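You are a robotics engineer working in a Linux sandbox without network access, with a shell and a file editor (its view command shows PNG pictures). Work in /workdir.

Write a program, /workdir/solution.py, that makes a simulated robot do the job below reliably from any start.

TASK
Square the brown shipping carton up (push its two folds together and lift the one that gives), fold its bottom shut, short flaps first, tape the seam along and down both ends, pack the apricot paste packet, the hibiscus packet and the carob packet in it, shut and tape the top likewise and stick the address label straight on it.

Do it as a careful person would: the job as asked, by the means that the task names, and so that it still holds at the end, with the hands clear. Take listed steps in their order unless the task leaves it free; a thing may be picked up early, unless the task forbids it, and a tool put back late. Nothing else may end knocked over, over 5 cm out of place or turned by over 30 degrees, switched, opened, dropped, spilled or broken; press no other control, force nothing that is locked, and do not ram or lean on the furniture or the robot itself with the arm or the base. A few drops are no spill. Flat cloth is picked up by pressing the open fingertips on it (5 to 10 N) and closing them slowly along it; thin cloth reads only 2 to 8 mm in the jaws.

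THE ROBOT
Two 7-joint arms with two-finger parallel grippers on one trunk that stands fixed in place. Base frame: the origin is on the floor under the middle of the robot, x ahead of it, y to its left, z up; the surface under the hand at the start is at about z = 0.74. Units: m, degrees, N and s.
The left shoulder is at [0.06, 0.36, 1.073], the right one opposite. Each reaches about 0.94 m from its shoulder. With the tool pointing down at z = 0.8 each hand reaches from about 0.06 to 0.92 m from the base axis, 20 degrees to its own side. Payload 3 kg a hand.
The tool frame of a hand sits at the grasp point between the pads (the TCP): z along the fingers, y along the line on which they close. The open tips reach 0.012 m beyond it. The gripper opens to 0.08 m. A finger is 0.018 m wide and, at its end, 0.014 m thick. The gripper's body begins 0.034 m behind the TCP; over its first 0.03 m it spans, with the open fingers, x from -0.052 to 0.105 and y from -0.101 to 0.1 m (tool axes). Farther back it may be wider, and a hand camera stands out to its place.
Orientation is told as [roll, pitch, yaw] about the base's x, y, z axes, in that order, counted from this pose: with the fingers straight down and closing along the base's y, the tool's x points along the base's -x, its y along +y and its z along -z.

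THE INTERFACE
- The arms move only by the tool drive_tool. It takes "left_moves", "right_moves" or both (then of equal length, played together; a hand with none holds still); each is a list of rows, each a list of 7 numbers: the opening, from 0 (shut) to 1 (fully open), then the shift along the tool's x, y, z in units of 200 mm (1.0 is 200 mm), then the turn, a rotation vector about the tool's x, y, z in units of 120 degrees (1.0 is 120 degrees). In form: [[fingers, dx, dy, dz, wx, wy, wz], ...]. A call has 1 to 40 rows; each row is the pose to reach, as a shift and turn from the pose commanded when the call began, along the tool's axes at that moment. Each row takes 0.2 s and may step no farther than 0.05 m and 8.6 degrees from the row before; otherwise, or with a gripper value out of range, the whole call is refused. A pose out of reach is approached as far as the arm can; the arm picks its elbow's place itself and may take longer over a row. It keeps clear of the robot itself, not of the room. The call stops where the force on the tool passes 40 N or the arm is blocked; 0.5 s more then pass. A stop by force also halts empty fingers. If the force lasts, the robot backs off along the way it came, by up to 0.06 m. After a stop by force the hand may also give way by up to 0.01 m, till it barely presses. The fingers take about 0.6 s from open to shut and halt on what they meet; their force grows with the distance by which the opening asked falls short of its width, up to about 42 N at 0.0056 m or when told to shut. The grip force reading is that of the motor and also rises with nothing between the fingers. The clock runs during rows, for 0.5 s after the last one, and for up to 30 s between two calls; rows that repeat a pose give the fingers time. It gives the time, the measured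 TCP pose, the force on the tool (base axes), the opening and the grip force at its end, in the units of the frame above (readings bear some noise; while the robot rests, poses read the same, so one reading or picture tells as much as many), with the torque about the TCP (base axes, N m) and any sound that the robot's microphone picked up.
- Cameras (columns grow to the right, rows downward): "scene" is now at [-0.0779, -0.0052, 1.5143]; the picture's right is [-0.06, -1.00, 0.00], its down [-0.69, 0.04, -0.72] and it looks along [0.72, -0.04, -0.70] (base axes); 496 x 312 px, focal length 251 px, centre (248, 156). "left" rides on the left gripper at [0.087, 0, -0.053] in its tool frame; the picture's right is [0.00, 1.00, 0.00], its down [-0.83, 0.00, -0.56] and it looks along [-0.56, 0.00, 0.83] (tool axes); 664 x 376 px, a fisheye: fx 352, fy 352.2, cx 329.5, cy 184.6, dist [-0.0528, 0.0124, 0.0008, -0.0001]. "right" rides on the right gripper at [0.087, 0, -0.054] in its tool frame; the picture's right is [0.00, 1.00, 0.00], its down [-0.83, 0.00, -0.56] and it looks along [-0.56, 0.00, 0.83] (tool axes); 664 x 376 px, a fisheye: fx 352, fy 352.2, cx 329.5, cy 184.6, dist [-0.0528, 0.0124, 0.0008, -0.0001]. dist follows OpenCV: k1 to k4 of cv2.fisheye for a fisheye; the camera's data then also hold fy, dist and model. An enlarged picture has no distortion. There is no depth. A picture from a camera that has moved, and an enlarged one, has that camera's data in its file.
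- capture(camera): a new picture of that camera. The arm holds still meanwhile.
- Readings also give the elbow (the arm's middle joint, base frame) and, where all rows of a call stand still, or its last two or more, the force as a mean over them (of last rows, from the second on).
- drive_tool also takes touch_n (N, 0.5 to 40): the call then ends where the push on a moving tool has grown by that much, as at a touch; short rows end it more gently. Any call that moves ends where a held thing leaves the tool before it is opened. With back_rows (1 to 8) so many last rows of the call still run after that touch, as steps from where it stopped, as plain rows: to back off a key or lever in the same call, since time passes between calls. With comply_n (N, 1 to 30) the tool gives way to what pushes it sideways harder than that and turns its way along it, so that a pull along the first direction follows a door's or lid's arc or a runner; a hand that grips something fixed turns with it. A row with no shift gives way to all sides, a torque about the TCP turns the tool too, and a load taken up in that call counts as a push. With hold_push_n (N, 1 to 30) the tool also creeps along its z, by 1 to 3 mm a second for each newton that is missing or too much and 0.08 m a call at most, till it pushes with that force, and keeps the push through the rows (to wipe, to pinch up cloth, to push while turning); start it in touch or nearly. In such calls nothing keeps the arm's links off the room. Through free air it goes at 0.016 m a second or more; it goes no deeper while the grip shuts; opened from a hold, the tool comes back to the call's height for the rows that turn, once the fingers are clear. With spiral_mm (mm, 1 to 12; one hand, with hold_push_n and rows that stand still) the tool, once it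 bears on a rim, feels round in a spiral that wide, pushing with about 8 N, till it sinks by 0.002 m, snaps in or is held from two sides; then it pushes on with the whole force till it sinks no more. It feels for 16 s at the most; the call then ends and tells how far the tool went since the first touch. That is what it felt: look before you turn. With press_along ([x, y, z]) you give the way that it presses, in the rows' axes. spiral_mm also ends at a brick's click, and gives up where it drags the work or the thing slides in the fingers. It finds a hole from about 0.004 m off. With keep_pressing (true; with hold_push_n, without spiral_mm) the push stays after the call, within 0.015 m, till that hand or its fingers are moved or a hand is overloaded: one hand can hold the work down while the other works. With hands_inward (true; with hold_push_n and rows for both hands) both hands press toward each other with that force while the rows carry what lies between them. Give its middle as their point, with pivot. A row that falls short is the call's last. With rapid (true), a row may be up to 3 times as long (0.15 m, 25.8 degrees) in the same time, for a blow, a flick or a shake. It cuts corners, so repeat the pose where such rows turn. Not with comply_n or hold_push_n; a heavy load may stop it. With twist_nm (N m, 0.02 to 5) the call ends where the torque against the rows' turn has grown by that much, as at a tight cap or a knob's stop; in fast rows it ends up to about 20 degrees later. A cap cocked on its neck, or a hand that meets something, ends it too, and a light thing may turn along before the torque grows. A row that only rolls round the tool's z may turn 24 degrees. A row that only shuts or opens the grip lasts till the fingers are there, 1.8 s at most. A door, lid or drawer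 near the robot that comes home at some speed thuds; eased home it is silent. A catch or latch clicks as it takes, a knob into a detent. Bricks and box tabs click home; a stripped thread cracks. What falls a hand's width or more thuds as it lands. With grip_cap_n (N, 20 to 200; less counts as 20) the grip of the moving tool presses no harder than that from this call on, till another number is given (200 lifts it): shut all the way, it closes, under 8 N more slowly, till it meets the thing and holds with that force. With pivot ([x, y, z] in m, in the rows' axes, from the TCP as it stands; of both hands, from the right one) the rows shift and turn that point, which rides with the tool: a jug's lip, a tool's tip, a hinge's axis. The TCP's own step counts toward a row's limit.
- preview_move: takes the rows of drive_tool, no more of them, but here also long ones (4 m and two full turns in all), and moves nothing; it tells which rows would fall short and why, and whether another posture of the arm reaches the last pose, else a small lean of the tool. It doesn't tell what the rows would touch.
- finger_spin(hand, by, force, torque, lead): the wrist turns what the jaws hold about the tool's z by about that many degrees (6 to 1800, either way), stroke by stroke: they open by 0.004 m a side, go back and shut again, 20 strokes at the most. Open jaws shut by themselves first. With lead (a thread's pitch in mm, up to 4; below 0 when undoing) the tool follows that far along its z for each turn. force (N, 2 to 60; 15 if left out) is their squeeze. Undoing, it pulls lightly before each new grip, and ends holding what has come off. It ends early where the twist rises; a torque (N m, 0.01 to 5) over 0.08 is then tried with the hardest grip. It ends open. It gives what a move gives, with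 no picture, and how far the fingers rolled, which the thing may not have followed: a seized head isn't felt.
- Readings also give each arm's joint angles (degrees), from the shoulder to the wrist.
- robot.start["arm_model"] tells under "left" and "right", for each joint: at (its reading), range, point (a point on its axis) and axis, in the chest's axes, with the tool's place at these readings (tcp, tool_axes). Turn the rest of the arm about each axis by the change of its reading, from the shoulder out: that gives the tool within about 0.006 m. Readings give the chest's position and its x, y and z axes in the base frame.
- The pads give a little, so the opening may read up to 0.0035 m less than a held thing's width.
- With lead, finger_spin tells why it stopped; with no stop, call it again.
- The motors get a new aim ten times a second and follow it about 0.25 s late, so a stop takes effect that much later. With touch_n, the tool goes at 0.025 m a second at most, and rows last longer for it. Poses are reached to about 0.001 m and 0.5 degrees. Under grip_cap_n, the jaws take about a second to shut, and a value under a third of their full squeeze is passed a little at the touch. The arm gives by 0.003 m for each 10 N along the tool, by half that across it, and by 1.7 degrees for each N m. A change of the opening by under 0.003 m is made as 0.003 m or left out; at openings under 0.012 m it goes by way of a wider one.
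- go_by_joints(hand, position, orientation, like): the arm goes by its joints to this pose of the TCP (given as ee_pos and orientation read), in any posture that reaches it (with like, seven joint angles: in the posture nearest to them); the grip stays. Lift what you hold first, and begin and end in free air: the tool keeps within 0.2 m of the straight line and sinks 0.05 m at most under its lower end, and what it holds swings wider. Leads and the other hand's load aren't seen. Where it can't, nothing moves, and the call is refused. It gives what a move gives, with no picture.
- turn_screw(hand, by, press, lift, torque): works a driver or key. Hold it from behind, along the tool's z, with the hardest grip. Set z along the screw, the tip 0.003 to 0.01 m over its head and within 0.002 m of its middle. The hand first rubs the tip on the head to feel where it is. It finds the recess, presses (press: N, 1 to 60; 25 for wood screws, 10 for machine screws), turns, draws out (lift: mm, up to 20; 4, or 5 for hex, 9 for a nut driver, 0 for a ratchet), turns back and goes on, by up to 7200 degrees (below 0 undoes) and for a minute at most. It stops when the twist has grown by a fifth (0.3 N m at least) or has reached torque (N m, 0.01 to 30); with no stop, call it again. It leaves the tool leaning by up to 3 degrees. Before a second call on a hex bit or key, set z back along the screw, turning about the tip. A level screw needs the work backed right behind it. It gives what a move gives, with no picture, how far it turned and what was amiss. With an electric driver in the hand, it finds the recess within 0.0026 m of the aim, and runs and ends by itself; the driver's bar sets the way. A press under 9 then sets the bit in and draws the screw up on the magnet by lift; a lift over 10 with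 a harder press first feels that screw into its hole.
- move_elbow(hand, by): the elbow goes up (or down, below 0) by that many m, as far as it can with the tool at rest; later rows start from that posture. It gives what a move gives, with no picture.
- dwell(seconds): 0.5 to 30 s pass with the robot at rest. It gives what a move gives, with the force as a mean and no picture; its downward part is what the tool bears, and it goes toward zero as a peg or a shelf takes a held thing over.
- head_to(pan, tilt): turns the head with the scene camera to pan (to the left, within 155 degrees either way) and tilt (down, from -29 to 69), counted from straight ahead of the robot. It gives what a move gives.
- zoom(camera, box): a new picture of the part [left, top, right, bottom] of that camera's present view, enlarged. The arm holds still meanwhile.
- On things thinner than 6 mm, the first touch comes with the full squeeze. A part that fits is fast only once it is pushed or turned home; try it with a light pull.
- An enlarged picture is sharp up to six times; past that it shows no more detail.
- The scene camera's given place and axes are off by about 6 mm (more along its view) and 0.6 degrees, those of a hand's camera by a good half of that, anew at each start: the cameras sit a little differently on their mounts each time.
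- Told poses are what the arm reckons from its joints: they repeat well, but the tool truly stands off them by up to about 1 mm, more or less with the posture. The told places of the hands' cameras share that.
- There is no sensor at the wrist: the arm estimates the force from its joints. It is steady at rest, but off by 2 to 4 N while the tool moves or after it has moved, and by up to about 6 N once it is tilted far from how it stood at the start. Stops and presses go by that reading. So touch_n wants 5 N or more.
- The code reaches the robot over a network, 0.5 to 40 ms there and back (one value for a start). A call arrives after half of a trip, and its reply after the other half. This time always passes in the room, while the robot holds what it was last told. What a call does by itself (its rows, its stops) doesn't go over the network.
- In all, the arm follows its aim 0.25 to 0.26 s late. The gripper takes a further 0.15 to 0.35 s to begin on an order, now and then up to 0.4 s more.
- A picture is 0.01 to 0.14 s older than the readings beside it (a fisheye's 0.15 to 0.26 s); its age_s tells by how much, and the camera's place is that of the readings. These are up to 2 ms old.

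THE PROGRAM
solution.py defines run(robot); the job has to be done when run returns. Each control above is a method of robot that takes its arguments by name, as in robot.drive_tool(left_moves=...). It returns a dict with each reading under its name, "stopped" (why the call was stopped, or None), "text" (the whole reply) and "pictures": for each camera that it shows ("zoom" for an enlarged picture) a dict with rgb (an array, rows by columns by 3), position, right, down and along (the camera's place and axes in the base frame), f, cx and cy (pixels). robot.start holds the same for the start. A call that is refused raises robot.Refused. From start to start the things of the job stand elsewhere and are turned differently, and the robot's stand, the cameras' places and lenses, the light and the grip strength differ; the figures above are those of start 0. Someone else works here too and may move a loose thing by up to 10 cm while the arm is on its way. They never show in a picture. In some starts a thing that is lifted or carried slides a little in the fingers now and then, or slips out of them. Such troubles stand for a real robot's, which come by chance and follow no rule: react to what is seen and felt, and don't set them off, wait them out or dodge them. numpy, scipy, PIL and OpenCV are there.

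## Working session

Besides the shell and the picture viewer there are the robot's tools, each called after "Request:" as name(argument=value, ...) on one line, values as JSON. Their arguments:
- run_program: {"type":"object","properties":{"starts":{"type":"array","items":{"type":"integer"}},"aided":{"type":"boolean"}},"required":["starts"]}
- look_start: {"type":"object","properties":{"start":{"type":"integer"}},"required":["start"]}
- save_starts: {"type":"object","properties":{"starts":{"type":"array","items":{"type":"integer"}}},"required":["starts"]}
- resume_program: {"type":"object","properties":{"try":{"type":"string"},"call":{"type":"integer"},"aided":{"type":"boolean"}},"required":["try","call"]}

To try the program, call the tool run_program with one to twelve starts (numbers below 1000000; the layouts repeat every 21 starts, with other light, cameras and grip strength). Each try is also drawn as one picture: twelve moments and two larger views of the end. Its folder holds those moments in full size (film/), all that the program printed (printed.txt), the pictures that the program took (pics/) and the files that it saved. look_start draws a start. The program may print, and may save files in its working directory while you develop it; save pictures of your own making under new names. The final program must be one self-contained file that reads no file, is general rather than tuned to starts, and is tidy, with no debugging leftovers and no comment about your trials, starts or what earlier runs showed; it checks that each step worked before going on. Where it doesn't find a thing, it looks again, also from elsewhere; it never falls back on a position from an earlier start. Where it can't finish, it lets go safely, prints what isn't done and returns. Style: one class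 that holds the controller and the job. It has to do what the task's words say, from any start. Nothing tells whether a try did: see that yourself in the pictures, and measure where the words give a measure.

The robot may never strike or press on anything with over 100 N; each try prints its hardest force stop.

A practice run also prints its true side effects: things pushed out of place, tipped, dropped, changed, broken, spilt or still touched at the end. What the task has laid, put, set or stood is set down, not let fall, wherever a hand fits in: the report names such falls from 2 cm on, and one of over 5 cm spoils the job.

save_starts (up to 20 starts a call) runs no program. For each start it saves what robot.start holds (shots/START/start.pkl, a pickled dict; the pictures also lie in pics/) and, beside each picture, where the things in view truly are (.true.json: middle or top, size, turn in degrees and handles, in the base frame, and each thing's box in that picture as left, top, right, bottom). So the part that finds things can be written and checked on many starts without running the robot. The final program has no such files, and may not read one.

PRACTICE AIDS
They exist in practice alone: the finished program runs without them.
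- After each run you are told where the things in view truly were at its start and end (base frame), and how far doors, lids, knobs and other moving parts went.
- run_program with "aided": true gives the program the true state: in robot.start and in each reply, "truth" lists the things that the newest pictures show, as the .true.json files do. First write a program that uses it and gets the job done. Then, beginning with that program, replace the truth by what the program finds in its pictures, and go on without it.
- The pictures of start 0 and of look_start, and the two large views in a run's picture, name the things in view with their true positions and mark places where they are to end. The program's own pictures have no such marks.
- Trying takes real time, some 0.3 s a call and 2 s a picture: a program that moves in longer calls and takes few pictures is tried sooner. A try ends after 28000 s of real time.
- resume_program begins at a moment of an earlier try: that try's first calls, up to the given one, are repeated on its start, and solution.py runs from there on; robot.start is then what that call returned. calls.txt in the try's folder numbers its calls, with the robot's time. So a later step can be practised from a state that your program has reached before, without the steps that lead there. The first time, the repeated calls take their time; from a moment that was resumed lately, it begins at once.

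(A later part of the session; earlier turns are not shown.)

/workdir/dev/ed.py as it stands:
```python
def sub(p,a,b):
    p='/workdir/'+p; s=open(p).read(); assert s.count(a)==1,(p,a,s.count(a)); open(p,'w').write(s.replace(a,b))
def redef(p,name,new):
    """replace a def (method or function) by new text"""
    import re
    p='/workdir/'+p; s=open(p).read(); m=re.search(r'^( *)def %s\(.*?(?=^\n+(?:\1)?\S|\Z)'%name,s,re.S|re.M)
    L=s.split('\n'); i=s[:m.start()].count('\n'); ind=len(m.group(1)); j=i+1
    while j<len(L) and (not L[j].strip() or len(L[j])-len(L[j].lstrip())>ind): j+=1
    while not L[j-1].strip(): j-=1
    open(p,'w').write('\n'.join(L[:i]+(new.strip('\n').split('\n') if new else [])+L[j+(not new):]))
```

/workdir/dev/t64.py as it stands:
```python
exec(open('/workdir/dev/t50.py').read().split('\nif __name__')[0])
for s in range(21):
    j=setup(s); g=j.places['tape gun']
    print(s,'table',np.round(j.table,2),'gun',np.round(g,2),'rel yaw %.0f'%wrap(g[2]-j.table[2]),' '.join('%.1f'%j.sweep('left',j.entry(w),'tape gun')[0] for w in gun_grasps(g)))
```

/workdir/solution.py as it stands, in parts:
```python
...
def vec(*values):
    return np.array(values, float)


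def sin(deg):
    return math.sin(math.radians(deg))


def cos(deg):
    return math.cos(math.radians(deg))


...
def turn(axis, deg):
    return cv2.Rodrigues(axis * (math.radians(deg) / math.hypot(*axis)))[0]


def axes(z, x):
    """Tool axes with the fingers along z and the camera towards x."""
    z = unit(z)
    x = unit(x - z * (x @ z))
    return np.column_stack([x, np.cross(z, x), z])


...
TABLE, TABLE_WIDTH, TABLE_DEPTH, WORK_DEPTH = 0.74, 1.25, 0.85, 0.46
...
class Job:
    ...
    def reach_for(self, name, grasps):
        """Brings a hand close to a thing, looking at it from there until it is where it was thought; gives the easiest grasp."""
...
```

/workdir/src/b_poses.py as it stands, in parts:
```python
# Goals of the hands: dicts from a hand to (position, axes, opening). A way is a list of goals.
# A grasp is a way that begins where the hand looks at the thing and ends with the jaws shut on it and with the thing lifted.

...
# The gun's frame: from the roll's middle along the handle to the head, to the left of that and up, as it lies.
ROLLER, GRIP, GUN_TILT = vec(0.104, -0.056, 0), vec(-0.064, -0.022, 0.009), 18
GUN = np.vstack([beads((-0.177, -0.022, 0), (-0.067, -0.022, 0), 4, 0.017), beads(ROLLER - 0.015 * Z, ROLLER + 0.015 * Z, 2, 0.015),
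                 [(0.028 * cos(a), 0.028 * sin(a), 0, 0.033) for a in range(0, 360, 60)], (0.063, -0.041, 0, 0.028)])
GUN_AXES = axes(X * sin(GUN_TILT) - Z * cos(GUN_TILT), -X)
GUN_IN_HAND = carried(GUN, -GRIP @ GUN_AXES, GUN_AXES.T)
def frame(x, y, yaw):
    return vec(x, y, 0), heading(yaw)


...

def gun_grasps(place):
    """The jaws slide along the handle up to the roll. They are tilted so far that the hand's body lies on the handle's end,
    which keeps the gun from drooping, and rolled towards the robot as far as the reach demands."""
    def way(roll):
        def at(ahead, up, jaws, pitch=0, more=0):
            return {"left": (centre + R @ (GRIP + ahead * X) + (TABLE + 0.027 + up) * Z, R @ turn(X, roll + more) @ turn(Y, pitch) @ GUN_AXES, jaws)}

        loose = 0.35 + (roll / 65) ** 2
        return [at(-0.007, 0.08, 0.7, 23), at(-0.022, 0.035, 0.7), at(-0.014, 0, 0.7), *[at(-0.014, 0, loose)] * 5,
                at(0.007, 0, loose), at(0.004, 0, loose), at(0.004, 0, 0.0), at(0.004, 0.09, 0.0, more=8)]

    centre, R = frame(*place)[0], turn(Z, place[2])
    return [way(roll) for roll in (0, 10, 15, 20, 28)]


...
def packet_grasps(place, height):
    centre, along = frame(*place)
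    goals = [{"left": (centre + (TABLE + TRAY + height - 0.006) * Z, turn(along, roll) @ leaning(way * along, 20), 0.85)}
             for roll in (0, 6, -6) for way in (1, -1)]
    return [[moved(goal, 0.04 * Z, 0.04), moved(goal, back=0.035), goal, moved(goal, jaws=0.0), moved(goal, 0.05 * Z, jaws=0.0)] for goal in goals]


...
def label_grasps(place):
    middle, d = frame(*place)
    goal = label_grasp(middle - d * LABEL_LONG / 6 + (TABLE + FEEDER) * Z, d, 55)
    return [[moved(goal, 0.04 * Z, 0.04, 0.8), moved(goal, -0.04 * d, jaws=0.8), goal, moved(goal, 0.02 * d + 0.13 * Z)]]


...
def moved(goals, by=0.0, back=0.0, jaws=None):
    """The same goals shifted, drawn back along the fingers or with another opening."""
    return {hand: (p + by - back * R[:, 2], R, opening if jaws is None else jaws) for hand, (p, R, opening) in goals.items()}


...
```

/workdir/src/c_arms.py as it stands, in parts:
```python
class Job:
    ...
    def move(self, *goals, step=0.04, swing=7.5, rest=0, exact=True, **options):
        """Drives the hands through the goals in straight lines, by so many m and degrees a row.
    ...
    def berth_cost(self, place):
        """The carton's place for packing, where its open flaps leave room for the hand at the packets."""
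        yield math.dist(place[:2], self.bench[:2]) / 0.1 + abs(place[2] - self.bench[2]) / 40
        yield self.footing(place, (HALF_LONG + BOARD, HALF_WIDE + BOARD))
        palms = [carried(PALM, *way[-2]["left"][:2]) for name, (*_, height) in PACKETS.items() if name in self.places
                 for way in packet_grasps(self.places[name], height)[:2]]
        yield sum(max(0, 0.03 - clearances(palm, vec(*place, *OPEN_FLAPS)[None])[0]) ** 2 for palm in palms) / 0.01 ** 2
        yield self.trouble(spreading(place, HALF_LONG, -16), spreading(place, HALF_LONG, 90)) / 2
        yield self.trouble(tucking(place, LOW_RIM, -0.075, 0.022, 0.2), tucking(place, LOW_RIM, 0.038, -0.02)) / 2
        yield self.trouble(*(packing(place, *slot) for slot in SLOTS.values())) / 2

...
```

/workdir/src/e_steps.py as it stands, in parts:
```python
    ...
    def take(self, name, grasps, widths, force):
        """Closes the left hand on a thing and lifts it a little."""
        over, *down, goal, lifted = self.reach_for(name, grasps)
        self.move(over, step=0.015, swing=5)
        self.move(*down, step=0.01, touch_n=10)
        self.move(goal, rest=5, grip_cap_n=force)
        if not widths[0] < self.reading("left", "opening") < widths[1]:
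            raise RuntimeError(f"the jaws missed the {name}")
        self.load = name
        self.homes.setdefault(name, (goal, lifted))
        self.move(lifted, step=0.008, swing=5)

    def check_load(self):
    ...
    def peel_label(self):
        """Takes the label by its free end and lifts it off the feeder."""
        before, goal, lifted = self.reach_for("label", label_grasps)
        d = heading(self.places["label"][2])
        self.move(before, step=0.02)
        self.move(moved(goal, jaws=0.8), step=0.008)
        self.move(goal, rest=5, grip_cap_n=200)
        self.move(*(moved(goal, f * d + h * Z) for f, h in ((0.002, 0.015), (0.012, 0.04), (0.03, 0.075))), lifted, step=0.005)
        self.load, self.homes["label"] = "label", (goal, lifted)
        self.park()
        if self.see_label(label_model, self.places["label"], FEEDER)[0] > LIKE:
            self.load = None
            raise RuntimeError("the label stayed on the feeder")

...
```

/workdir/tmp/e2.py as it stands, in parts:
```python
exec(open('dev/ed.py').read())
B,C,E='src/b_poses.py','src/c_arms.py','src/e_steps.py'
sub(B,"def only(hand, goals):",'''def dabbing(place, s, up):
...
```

```bash
cd /workdir; cat > tmp/e3.py <<'E'
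exec(open('dev/ed.py').read())
B,C,E='src/b_poses.py','src/c_arms.py','src/e_steps.py'
sub(B,"vec(-0.064, -0.022, 0.009), 18","vec(-0.064, -0.022, 0.007), 5")
sub(B,"GUN_AXES = axes(X * sin(GUN_TILT) - Z * cos(GUN_TILT), -X)","GUN_AXES = axes(-X * sin(GUN_TILT) - Z * cos(GUN_TILT), -X)")
sub(B,"# A grasp is a way that begins where the hand looks at the thing and ends with the jaws shut on it and with the thing lifted.","# A grasp is a way that begins where the hand looks at the thing and ends with the jaws shut on it and two goals that lift it.")
redef(B,'gun_grasps','''def gun_grasps(place):
    """The jaws slide along the handle up to the roll, rolled towards the robot as far as the reach demands.
    In lifting they roll the gun towards its edge, so that it does not droop."""
    def at(roll, ahead, up, jaws):
        return {"left": (centre + R @ (GRIP + ahead * X) + (TABLE + 0.029 + up) * Z, R @ turn(X, roll) @ GUN_AXES, jaws)}

    def way(roll, loose):
        return [at(roll, -0.014, 0.08, 0.7), at(roll, -0.014, 0.035, 0.7), at(roll, -0.014, 0, 0.7), *[at(roll, -0.014, 0, loose)] * 5,
                at(roll, 0.007, 0, loose), at(roll, 0.004, 0, loose), at(roll, 0.004, 0, 0.0), at(42, 0.004, 0.038, 0.0), at(52, 0.004, 0.09, 0.0)]

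    centre, R = frame(*place)[0], turn(Z, place[2])
    return [way(roll, 0.35 + (roll / 65) ** 2) for roll in (0, 5, 10, 15, 20)]
''')
sub(B,"moved(goal, jaws=0.0), moved(goal, 0.05 * Z, jaws=0.0)] for goal in goals]","*(moved(goal, h * Z, jaws=0.0) for h in (0, 0.02, 0.05))] for goal in goals]")
sub(B,"goal, moved(goal, 0.02 * d + 0.13 * Z)]]","goal, moved(goal, 0.03 * d + 0.075 * Z), moved(goal, 0.02 * d + 0.13 * Z)]]")
sub(C,"way[-2][\"left\"]","way[-3][\"left\"]")
sub(E,"over, *down, goal, lifted = self.reach_for(name, grasps)","over, *down, goal, raised, lifted = self.reach_for(name, grasps)")
sub(E,"        self.move(lifted, step=0.008, swing=5)\n","        self.move(raised, lifted, step=0.008)\n")
sub(E,"before, goal, lifted = self.reach_for(\"label\", label_grasps)","before, goal, raised, lifted = self.reach_for(\"label\", label_grasps)")
sub(E,"self.move(*(moved(goal, f * d + h * Z) for f, h in ((0.002, 0.015), (0.012, 0.04), (0.03, 0.075))), lifted, step=0.005)","self.move(moved(goal, 0.002 * d + 0.015 * Z), moved(goal, 0.012 * d + 0.04 * Z), raised, lifted, step=0.005)")
E
python3 tmp/e3.py; python3 dev/t64.py x; sed -n '/^def trial/,$p' runs/070_start4/solution.py
```

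```text
0 table [ 0.56 -0.08  0.  ] gun [  0.9    0.25 -90.  ] rel yaw -90 72.5 70.8 12.2 13.4 25.1
1 table [ 0.49  0.28 45.  ] gun [  0.53   0.75 -51.  ] rel yaw -96 7.7 3.3 2.7 3.1 15.8
2 table [ 0.56 -0.03  0.  ] gun [  0.88   0.31 -93.  ] rel yaw -93 3.6 1.3 1.3 1.9 1.4
3 table [ 0.56 -0.1   0.  ] gun [  0.9    0.23 -90.  ] rel yaw -90 67.5 65.8 7.1 7.0 7.0
4 table [ 0.49  0.28 45.  ] gun [  0.48   0.8  -59.  ] rel yaw -104 17.3 10.1 4.0 3.4 3.4
5 table [ 0.6  -0.05  0.  ] gun [  0.95   0.28 -90.  ] rel yaw -90 67.4 65.7 63.9 62.2 60.6
6 table [ 0.54 -0.09  0.  ] gun [  0.89   0.23 -90.  ] rel yaw -90 61.7 2.9 2.8 2.6 2.7
7 table [ 0.55 -0.08  0.  ] gun [  0.9    0.25 -90.  ] rel yaw -90 62.2 5.2 2.3 2.5 0.9
8 table [ 0.54 -0.08  0.  ] gun [  0.89   0.24 -90.  ] rel yaw -90 62.2 3.5 3.5 3.5 4.2
9 table [0.56 0.01 0.  ] gun [  0.9    0.34 -90.  ] rel yaw -90 62.6 60.9 1.7 1.8 1.0
10 table [ 0.56 -0.09  0.  ] gun [  0.91   0.24 -91.  ] rel yaw -91 63.9 62.1 60.9 2.3 2.2
11 table [ 0.56 -0.09  0.  ] gun [  0.9    0.24 -90.  ] rel yaw -90 69.6 67.9 9.3 9.3 11.9
12 table [0.53 0.01 0.  ] gun [  0.88   0.33 -90.  ] rel yaw -90 4.8 2.2 2.3 2.2 2.2
13 table [ 0.54 -0.04  0.  ] gun [  0.88   0.28 -90.  ] rel yaw -90 65.1 5.8 4.8 4.6 6.0
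14 table [0.56 0.01 0.  ] gun [  0.9    0.33 -90.  ] rel yaw -90 62.6 60.9 1.9 1.9 0.9
15 table [ 0.56 -0.08  0.  ] gun [  0.89   0.26 -96.  ] rel yaw -96 62.3 7.0 2.8 2.5 2.1
16 table [ 0.49  0.28 45.  ] gun [  0.51   0.75 -45.  ] rel yaw -90 2.6 2.7 24.7 7.8 24.8
17 table [ 0.56 -0.04  0.  ] gun [  0.91   0.29 -90.  ] rel yaw -90 63.2 61.4 2.7 0.9 0.8
18 table [0.55 0.02 0.  ] gun [  0.91   0.35 -88.  ] rel yaw -88 63.0 61.2 2.7 1.4 0.8
19 table [ 0.56 -0.09  0.  ] gun [  0.9    0.23 -90.  ] rel yaw -90 64.5 62.8 4.2 4.0 4.0
20 table [ 0.55 -0.1   0.  ] gun [  0.9    0.25 -90.  ] rel yaw -90 63.7 62.0 3.6 3.5 3.6
```

```bash
cd /workdir; ls; ls runs | tail -5; cat dev/t64.py; grep -n "def gun_grasps" -A48 src/b_poses.py
```

```text
dev
old
pics
runs
shots
solution.py
src
start0
tmp
077_start13
078_start13
079_start13
080_start13
081_start13
exec(open('/workdir/dev/t50.py').read().split('\nif __name__')[0])
for s in range(21):
    j=setup(s); g=j.places['tape gun']
    print(s,'table',np.round(j.table,2),'gun',np.round(g,2),'rel yaw %.0f'%wrap(g[2]-j.table[2]),' '.join('%.1f'%j.sweep('left',j.entry(w),'tape gun')[0] for w in gun_grasps(g)))
113:def gun_grasps(place):
114-    """The jaws slide along the handle up to the roll, rolled towards the robot as far as the reach demands.
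115-    In lifting they roll the gun towards its edge, so that it does not droop."""
116-    def at(roll, ahead, up, jaws):
117-        return {"left": (centre + R @ (GRIP + ahead * X) + (TABLE + 0.029 + up) * Z, R @ turn(X, roll) @ GUN_AXES, jaws)}
118-
119-    def way(roll, loose):
120-        return [at(roll, -0.014, 0.08, 0.7), at(roll, -0.014, 0.035, 0.7), at(roll, -0.014, 0, 0.7), *[at(roll, -0.014, 0, loose)] * 5,
121-                at(roll, 0.007, 0, loose), at(roll, 0.004, 0, loose), at(roll, 0.004, 0, 0.0), at(42, 0.004, 0.038, 0.0), at(52, 0.004, 0.09, 0.0)]
122-
123-    centre, R = frame(*place)[0], turn(Z, place[2])
124-    return [way(roll, 0.35 + (roll / 65) ** 2) for roll in (0, 5, 10, 15, 20)]
125-
126-
127-def taping(place, top, s, h, lean, aside=0.0):
128-    """The gun with its roller s along the seam and h above the top, its handle leaning forwards."""
129-    centre, t = frame(*place)
130-    a, b = -Z * cos(lean) - t * sin(lean), -t * cos(lean) + Z * sin(lean)
131-    R = np.column_stack([a, b, np.cross(a, b)])
132-    return {"left": (centre + s * t + aside * left_of(t) + (top + h) * Z + R @ (GRIP - ROLLER), R @ GUN_AXES, 0.0)}
133-
134-
135-def steadying(place, top, s, spin, lean, camera, jaws=1.0):
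136-    """The right hand's fingertips on the top, on both sides of the seam."""
137-    centre, t = frame(*place)
138-    R = leaning(turn(Z, spin) @ t, lean, camera)
139-    return {"right": (*placing(centre + s * t + top * Z, R, TIP - camera * 0.009 * sin(min(90, 4 * lean)) * X), jaws)}
140-
141-
142-GUN_WAY = [(-0.03, 0.08, -10, 0.22), (-0.16, 0.04, -20, 0.1), (-0.15, -0.02, -25), (-0.12, 0.015, -25), (-0.075, 0.0125, -25),
143-           (0.01, 0.0125, 15), (0.1, 0.0125, 50), (0.15, -0.044, 45)]
144-AHEAD_OF_GUN = [(0.052, spin, lean, 1) for spin in (55, 45, 65) for lean in (45, 50)]
145-BEHIND_GUN = [(-0.055, spin, lean, -1) for spin in (0, 30, 60) for lean in (0, 20, 40)]
146-
147-
148-def packet_grasps(place, height):
149-    centre, along = frame(*place)
150-    goals = [{"left": (centre + (TABLE + TRAY + height - 0.006) * Z, turn(along, roll) @ leaning(way * along, 20), 0.85)}
151-             for roll in (0, 6, -6) for way in (1, -1)]
152-    return [[moved(goal, 0.04 * Z, 0.04), moved(goal, back=0.035), goal, *(moved(goal, h * Z, jaws=0.0) for h in (0, 0.02, 0.05))] for goal in goals]
153-
154-
155-def packing(place, along, roll, height):
156-    centre, k = frame(*place)
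157-    across = -left_of(k)
158-    return {"left": (centre + along * k + 0.008 * across + (TABLE + height) * Z, turn(across, roll) @ leaning(across, 20), 0.0)}
159-
160-
161-OPEN_FLAPS = (0, 0, 0.12, HALF_LONG + 0.057, HALF_WIDE + 0.057, 0.03)
```

```bash
cd /workdir; cat src/head.py src/c_arms.py
```

```text
"""Makes up a flat shipping carton, packs three packets in it, tapes it shut and labels it, with two arms.

Things are found by fitting coloured models to the cameras' pictures. A place is (x, y, yaw) on the table;
lengths are in m, angles in degrees and forces in N.
"""


class Job:
    """Makes up, packs, tapes and labels the carton. A step that did not work raises RuntimeError."""

    def __init__(self, robot):
        self.robot = robot
        self.state = robot.start
        self.aim = {hand: (*self.pose(hand), min(1.0, self.state[hand + "_opening"] / 0.08)) for hand in HANDS}
        self.tint = {camera: table_tint(picture) for camera, picture in robot.start.get("pictures", {}).items()}
        self.sounds, self.places, self.parks, self.homes = "", {}, {}, {}
        self.table = self.head = self.bench = self.berth = self.dock = self.box = self.bends = self.load = None
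        self.skew, self.rim, self.creased, self.taped = (np.eye(3), np.zeros(3)), HIGH_RIM, False, False

    # ---------------------------------------------------------------- moving the arms

    def pose(self, hand):
        R = Rotation.from_euler("xyz", self.state[hand + "_orientation"], degrees=True).as_matrix()
        return vec(*self.state[hand + "_ee_pos"]), R @ TOOL_DOWN

    def reading(self, hand, name):
        return np.array(self.state[f"{hand}_{name}"])

    def wait(self, seconds):
        self.state = self.robot.dwell(seconds=seconds)

    def rows(self, hand, path):
        p0, R0, _ = self.aim[hand]
        return [[float(jaws), *(R0.T @ (p - p0) / 0.2).tolist(),
                 *(Rotation.from_matrix(R0.T @ R).as_rotvec() / math.radians(120)).tolist()] for p, R, jaws in path]

    def move(self, *goals, step=0.04, swing=7.5, rest=0, exact=True, **options):
        """Drives the hands through the goals in straight lines, by so many m and degrees a row.

        Unless the move is exact, a goal out of reach is approached as far as the arm can."""
        path = legs([self.here(*goals[0]), *goals], step, swing)
        path += path[-1:] * rest
        for first in range(1, len(path), 40):
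            part, failed = path[first:first + 40], None
            self.state = self.robot.drive_tool(
                **{hand + "_moves": self.rows(hand, [row[hand] for row in part]) for hand in part[0]}, **options)
            self.sounds += " ".join(line for line in self.state["text"].splitlines() if "heard" in line)
            self.aim.update(part[-1])
            for hand, (p, _, jaws) in part[-1].items():
                short = math.dist(self.pose(hand)[0], p) > 0.012 + 0.0008 * math.hypot(*self.reading(hand, "wrist_force"))
                if short or self.state["stopped"] or f"{hand} hand out of reach" in self.state["text"]:
                    self.aim[hand] = (*self.pose(hand), jaws)
                failed = failed or self.state["stopped"] or (short and exact and f"the {hand} hand fell short of its goal")
            if failed:
                raise RuntimeError(failed)

    def lower(self, goal):
        """Goes the last bit to a goal slowly, and back if a hand comes down on something."""
        before, free = self.here(*goal), {hand: self.reading(hand, "wrist_force") for hand in goal}
        self.move(goal, step=0.008)
        if max((self.reading(hand, "wrist_force") - free[hand])[2] for hand in goal) > 10:
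            self.move(before, step=0.01)
            raise RuntimeError("a hand came down on something")

    def here(self, *hands, **change):
        return moved({hand: self.aim[hand] for hand in hands}, **change)

    def withdraw(self, hand, *shifts, step=0.04):
        self.move(*(self.here(hand, by=shift) for shift in shifts), step=step, exact=False)

    def course(self, hand, way, start=None):
        """How awkward a way is for an arm at best, and its postures at the goals, None at those out of reach.

        From its first posture on, which may be given, the arm moves its joints as little as it can;
        where one of them runs out, it swings round."""
        (middle, ahead), worst, total, tracks = frame(*self.table), np.zeros(1), 0, []
        last = None if start is None else (*forward(hand, start), start[None])
        for p, R, _ in (goal[hand] for goal in way):
            q, tilt, *joints = postures(hand, p, R)
            if not len(q):
                worst = np.maximum(worst, 30 + 100 * abs(np.linalg.norm(p - 0.207 * R[:, 2] - SHOULDER[hand]) - 0.5))
                tracks.append(None)
                continue
            strain = strains(q, tilt)
            for joint, room in zip(joints, (0.15, 0.09, 0.09)):
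                strain += (np.clip(abs((joint - middle) @ left_of(ahead)) + room - TABLE_WIDTH / 2, 0, None) / 0.015) ** 2
            if last:
                nearest = ((q * q).sum(1) - 2 * last[2] @ q.T).argmin(1)
                usual = 30 + 250 * math.dist(p, last[0]) + 75 * np.linalg.norm(cv2.Rodrigues(R.T @ last[1])[0])
                q, strain = q[nearest], strain[nearest] + (np.clip(abs(q[nearest] - last[2]).max(1) - usual, 0, None) / 8) ** 2
            strain = 30 * np.tanh(strain / 30)
            worst, total, last = np.maximum(worst, strain), total + strain, (p, R, q)
            tracks.append(q)
        cost = worst + 0.2 * total / len(way)
        return cost.min(), [None if q is None else q[cost.argmin()] for q in tracks]

    def hover(self, goals, height):
        """Goals at travelling height over the given ones, drawn in towards the shoulders as far as the reach demands."""
        above = {}
        for hand, (p, R, jaws) in goals.items():
            inward = unit(flat(SHOULDER[hand] - p))
            poses = [(flat(p) + Z * max(height, p[2]) + inward * back, R, jaws) for back in np.arange(0, 0.3, 0.02)]
            above[hand] = poses[np.argmin([self.course(hand, [{hand: pose}])[0] + 0.3 * k for k, pose in enumerate(poses)])]
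        return above

    def entry(self, way, height=1.07):
        """A way in short legs, beginning at travelling height."""
        return legs([self.hover(way[0], height), *way], 0.08, 25)

    def rise(self, *hands, height=1.07):
        """Lifts the hands to travelling height; one that cannot go straight up goes by way of its own shoulder's side."""
        if min(self.aim[hand][0][2] for hand in hands) < height - 0.01:
            self.move(self.hover(self.here(*hands), height), exact=False)
        for hand in hands:
            if self.aim[hand][0][2] < height - 0.04:
                self.withdraw(hand, 0.12 * unit(flat(SHOULDER[hand] - self.aim[hand][0])))
                self.move(self.hover(self.here(hand), height))

    def swing_to(self, hand, *way):
        """Takes a hand through free air to the first goal of a way, in the easiest posture for all of it."""
        def via(f):
            place, turned = forward(hand, start + (goal - start) * f) if f < 1 else (p, R)
            return vec(*place[:2], max(place[2], low)), turned, jaws

        (p, R, _), start, goal = way[0][hand], self.reading(hand, "joint angles"), self.course(hand, way)[1][0]
        if goal is None:
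            raise RuntimeError(f"the {hand} hand cannot reach {np.round(p, 2)}")
        parts, low, jaws = 1 + int(abs(goal - start)[:6].max() / 50), min(p[2], self.aim[hand][0][2]), self.aim[hand][2]
        for k in range(1, parts + 1):
            place, turned, _ = via(k / parts)
            angles = Rotation.from_matrix(turned @ TOOL_DOWN).as_euler("xyz", degrees=True)
            try:
                self.state = self.robot.go_by_joints(hand=hand, position=place.tolist(), orientation=angles.tolist(),
                                                     like=(start + (goal - start) * k / parts).tolist())
                self.aim[hand] = (*self.pose(hand), jaws)
            except self.robot.Refused:
                self.move(*({hand: via((k - rest) / parts)} for rest in (0.8, 0.6, 0.4, 0.2, 0)), exact=False)
            if self.state["stopped"]:
                raise RuntimeError(self.state["stopped"])

    def approach(self, *way, height=1.07):
        """Brings the hands over the first goal of a way, in postures that suit all of it, and down to that goal."""
        self.rise(*way[0], height=height)
        self.move({hand: (*self.aim[hand][:2], jaws) for hand, (_, _, jaws) in way[0].items()})
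        for hand in way[0]:
            self.swing_to(hand, *self.entry(way, height))
        self.move(way[0])

    def park(self, *hands):
        """Lifts the hands and takes them out of the head camera's view of the carton."""
        hands = [hand for hand in hands or HANDS if np.linalg.norm(self.aim[hand][0] - self.parks[hand][0]) > 0.01]
        if hands:
            self.rise(*hands)
        for hand in hands:
            self.swing_to(hand, self.parks)

    # ---------------------------------------------------------------- planning

    def crowding(self, balls, margin, without=""):
        """How far spheres come inside a margin round the walls, the table, its back part and the things on it."""
        blocks = [(*self.table, 0, side * (TABLE_WIDTH / 2 + 0.5), 0, 2, 0.5, 2) for side in (-1, 1)]
        blocks += [(*self.table, WORK_DEPTH + 0.3 + back, 0, 0, 0.3, 1, height) for back, height in ((0, 0.1), (0.04, 0.3))]
        blocks += [(*self.table, 0.5, 0, -0.1 - margin, 0.5, 1, 0.1)]
        blocks += [(*place, *part) for name, place in self.places.items() if name != without for part in BULK.get(name, ())]
        blocks = np.array(blocks)
        room = clearances(balls, blocks)
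        return ((np.maximum(0, margin - room) / 0.01) ** 2 + np.maximum(0, 0.005 - room) / 0.001 * (blocks[:, 5] == 0)).sum()

    def sweep(self, hand, way, without="", gun=False, start=None):
        """How awkward and how tight a way is for an arm, and the spheres that the arm takes up at each goal."""
        strain, track = self.course(hand, way, start)
        balls = [carried(PALM, *goal[hand][:2]) if q is None else spheres(hand, q, goal[hand][2]) for goal, q in zip(way, track)]
        if gun:
            balls = [np.vstack([arm, carried(GUN_IN_HAND, *goal[hand][:2])]) for arm, goal in zip(balls, way)]
        return strain + self.crowding(np.vstack(balls), 0.015, without), balls

    def trouble(self, *way, without=""):
        return sum(self.sweep(hand, [goal for goal in way if hand in goal], without)[0] for hand in way[0])

    def easiest(self, ways, without="", dislikes=0):
        """The index of the way for one hand that gives the least trouble, the other arm staying where it is."""
        def cost(way):
            (hand,), (other,) = way[0], set(HANDS) - set(way[0])
            strain, balls = self.sweep(hand, self.entry(way), without)
            return strain + clash(np.vstack(balls), spheres(other, self.reading(other, "joint angles"), 1.0))

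        return np.argmin(np.add([cost(way) for way in ways], dislikes))

    def folder(self, place):
        """The better side for the right hand's camera in squaring: the cost and the side."""
        return min((self.trouble(folding(place, camera, 0, -0.01), folding(place, camera, 60, 0),
                                 only("right", folding(place, camera, 135, 0))), camera) for camera in (1, -1))

    def tumbler(self, start, end, shape, tilts=(35, 50)):
        """The best tilt of the hands for a quarter turn: the cost and the tilt."""
        return min((self.trouble(*(tumbling(start, end, shape, tilt, *point) for point in TUMBLE_WAY)), tilt) for tilt in tilts)

    def steadier(self, place, top, options, left):
        """The first easy way of holding the carton down that keeps off the left arm's spheres: the cost and the way."""
        goals = [steadying(place, top, *option) for option in options]
        arms = [self.sweep("right", [moved(goal, 0.12 * Z - 0.1 * heading(place[2] + 90)), moved(goal, 0.06 * Z), goal]) for goal in goals]
        costs = [strain + clash(np.vstack(left), np.vstack(right)) + 0.1 * k for k, (strain, right) in enumerate(arms)]
        return min(costs), options[np.argmin(costs)]

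    def footing(self, place, half, margin=0.02, resting=None):
        """How badly a carton of these half sizes fits on the table at a place; all but its resting part may stand out."""
        front, ahead = frame(*self.table)
        depth = ((outline(place, resting or half)[:, :3] - front) @ ahead).min()
        return self.crowding(outline(place, half), margin) + (max(0, 0.02 - depth) / 0.035) ** 4

    def route(self, start, end):
        """The places through which the flat carton best passes from start to end, turning where there is room for that."""
        count = 2 + int(abs(wrap(end[2] - start[2])) / 8)
        yaws = start[2] + wrap(end[2] - start[2]) * np.clip(np.arange(-2, count + 3) / count, 0, 1)
        grid = np.vstack([start[:2], end[:2], (start + end)[:2] / 2 + 0.014 * np.array(list(itertools.product(range(-9, 10), repeat=2)))])
        hops = ((grid[:, None] - grid) ** 2).sum(2) / 0.03 ** 2
        costs, trails = hops[0], []
        for yaw in yaws:
            through = (costs + [self.footing((*point, yaw), (HALF_FLAT, HALF_TUBE), 0.02, (0.06, 0.05)) for point in grid])[:, None] + hops
            costs, trails = through.min(0), [through.argmin(0), *trails]
        k, places = 1, [end]
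        for yaw, trail in zip(yaws[::-1], trails):
            k = trail[k]
            places.insert(0, vec(*grid[k], yaw))
        return [start, *places]

    def squaring_cost(self, place):
        middle, u = frame(*place)
        way = place - self.places["carton"]
        yield math.hypot(*way[:2]) / 0.1 + abs(wrap(way[2])) / 90 + (max(0, wrap(place[2] + 78)) / 8) ** 2
        yield self.footing(place, (HALF_FLAT, HALF_TUBE), 0.012, (HALF_LONG + 0.02, WALL / 2 + 0.01))
        yield self.folder(place)[0]
        yield self.tumbler(vec(*(middle + 0.01 * u)[:2], place[2] + 180), self.bench, TUBE_UP)[0] / 2

    def bench_cost(self, place):
        """The carton's place for the work in which the hands face each other; its yaw points to the left hand."""
        yield max(self.footing(place + side * Z, (HALF_LONG + BOARD, HALF_WIDE + BOARD)) for side in (0, 90))
        yield self.trouble(tucking(place, HIGH_RIM, -0.075, 0.022, 0.2), tucking(place, HIGH_RIM, 0.038, 0.02)) / 2
        yield self.trouble(spreading(place, HALF_WIDE, -16), spreading(place, HALF_WIDE, 90)) / 2
        yield self.tumbler(place, place, BOX_UP)[0] / 2
        yield self.tumbler(place, place, TUBE_UP)[0] / 2

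    def berth_cost(self, place):
        """The carton's place for packing, where its open flaps leave room for the hand at the packets."""
        yield math.dist(place[:2], self.bench[:2]) / 0.1 + abs(place[2] - self.bench[2]) / 40
        yield self.footing(place, (HALF_LONG + BOARD, HALF_WIDE + BOARD))
        palms = [carried(PALM, *way[-3]["left"][:2]) for name, (*_, height) in PACKETS.items() if name in self.places
                 for way in packet_grasps(self.places[name], height)[:2]]
        yield sum(max(0, 0.03 - clearances(palm, vec(*place, *OPEN_FLAPS)[None])[0]) ** 2 for palm in palms) / 0.01 ** 2
        yield self.trouble(spreading(place, HALF_LONG, -16), spreading(place, HALF_LONG, 90)) / 2
        yield self.trouble(tucking(place, LOW_RIM, -0.075, 0.022, 0.2), tucking(place, LOW_RIM, 0.038, -0.02)) / 2
        yield self.trouble(*(packing(place, *slot) for slot in SLOTS.values())) / 2

    def dock_cost(self, place):
        """The carton's place for taping and labelling; its yaw is the way of the gun."""
        yield self.footing(place, (HALF_LONG + BOARD, HALF_WIDE + BOARD))
        for top in (LOW_RIM, HIGH_RIM):
            cost, left = self.sweep("left", [taping(place, top, *point) for point in GUN_WAY], gun=True)
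            yield cost
            yield (self.steadier(place, top, AHEAD_OF_GUN[:4], left[:5])[0] + self.steadier(place, top, BEHIND_GUN[1::2], left[6:])[0]) / 2
        yield self.trouble(closing(place, LOW_RIM, -70, 0.08), closing(place, HIGH_RIM, 90)) / 2 + self.trouble(labelling(place, 0)) / 2
        yield self.tumbler(place + 90 * Z, self.bench, BOX_OVER)[0] / 2

    def best_place(self, costs, yaws):
        """The place round the carton with the least sum of costs; hopeless ones are dropped early."""
        def total(*place):
            for cost in itertools.accumulate(costs(vec(*place))):
                if cost > 2 * min(tried.values(), default=math.inf) + 5:
                    return cost + 10
            tried[place] = cost
            return cost

        front, ahead = frame(*self.table)
        middle = front + left_of(ahead) * ((frame(*self.places["carton"])[0] - front) @ left_of(ahead))
        tried = {}
        for depth, side, yaw in itertools.product((0.15, 0.12, 0.19, 0.22, 0.25), (0, 0.03, -0.03, 0.07, -0.07, 0.11), yaws):
            total(*(middle + depth * ahead + side * left_of(ahead))[:2], yaw)
        for seed in sorted(tried, key=tried.get)[:1 if min(tried.values()) < 4 else 4]:
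            descend(total, vec(*seed), (0.02, 0.02, 7), 40)
        return vec(*min(tried, key=tried.get))
```

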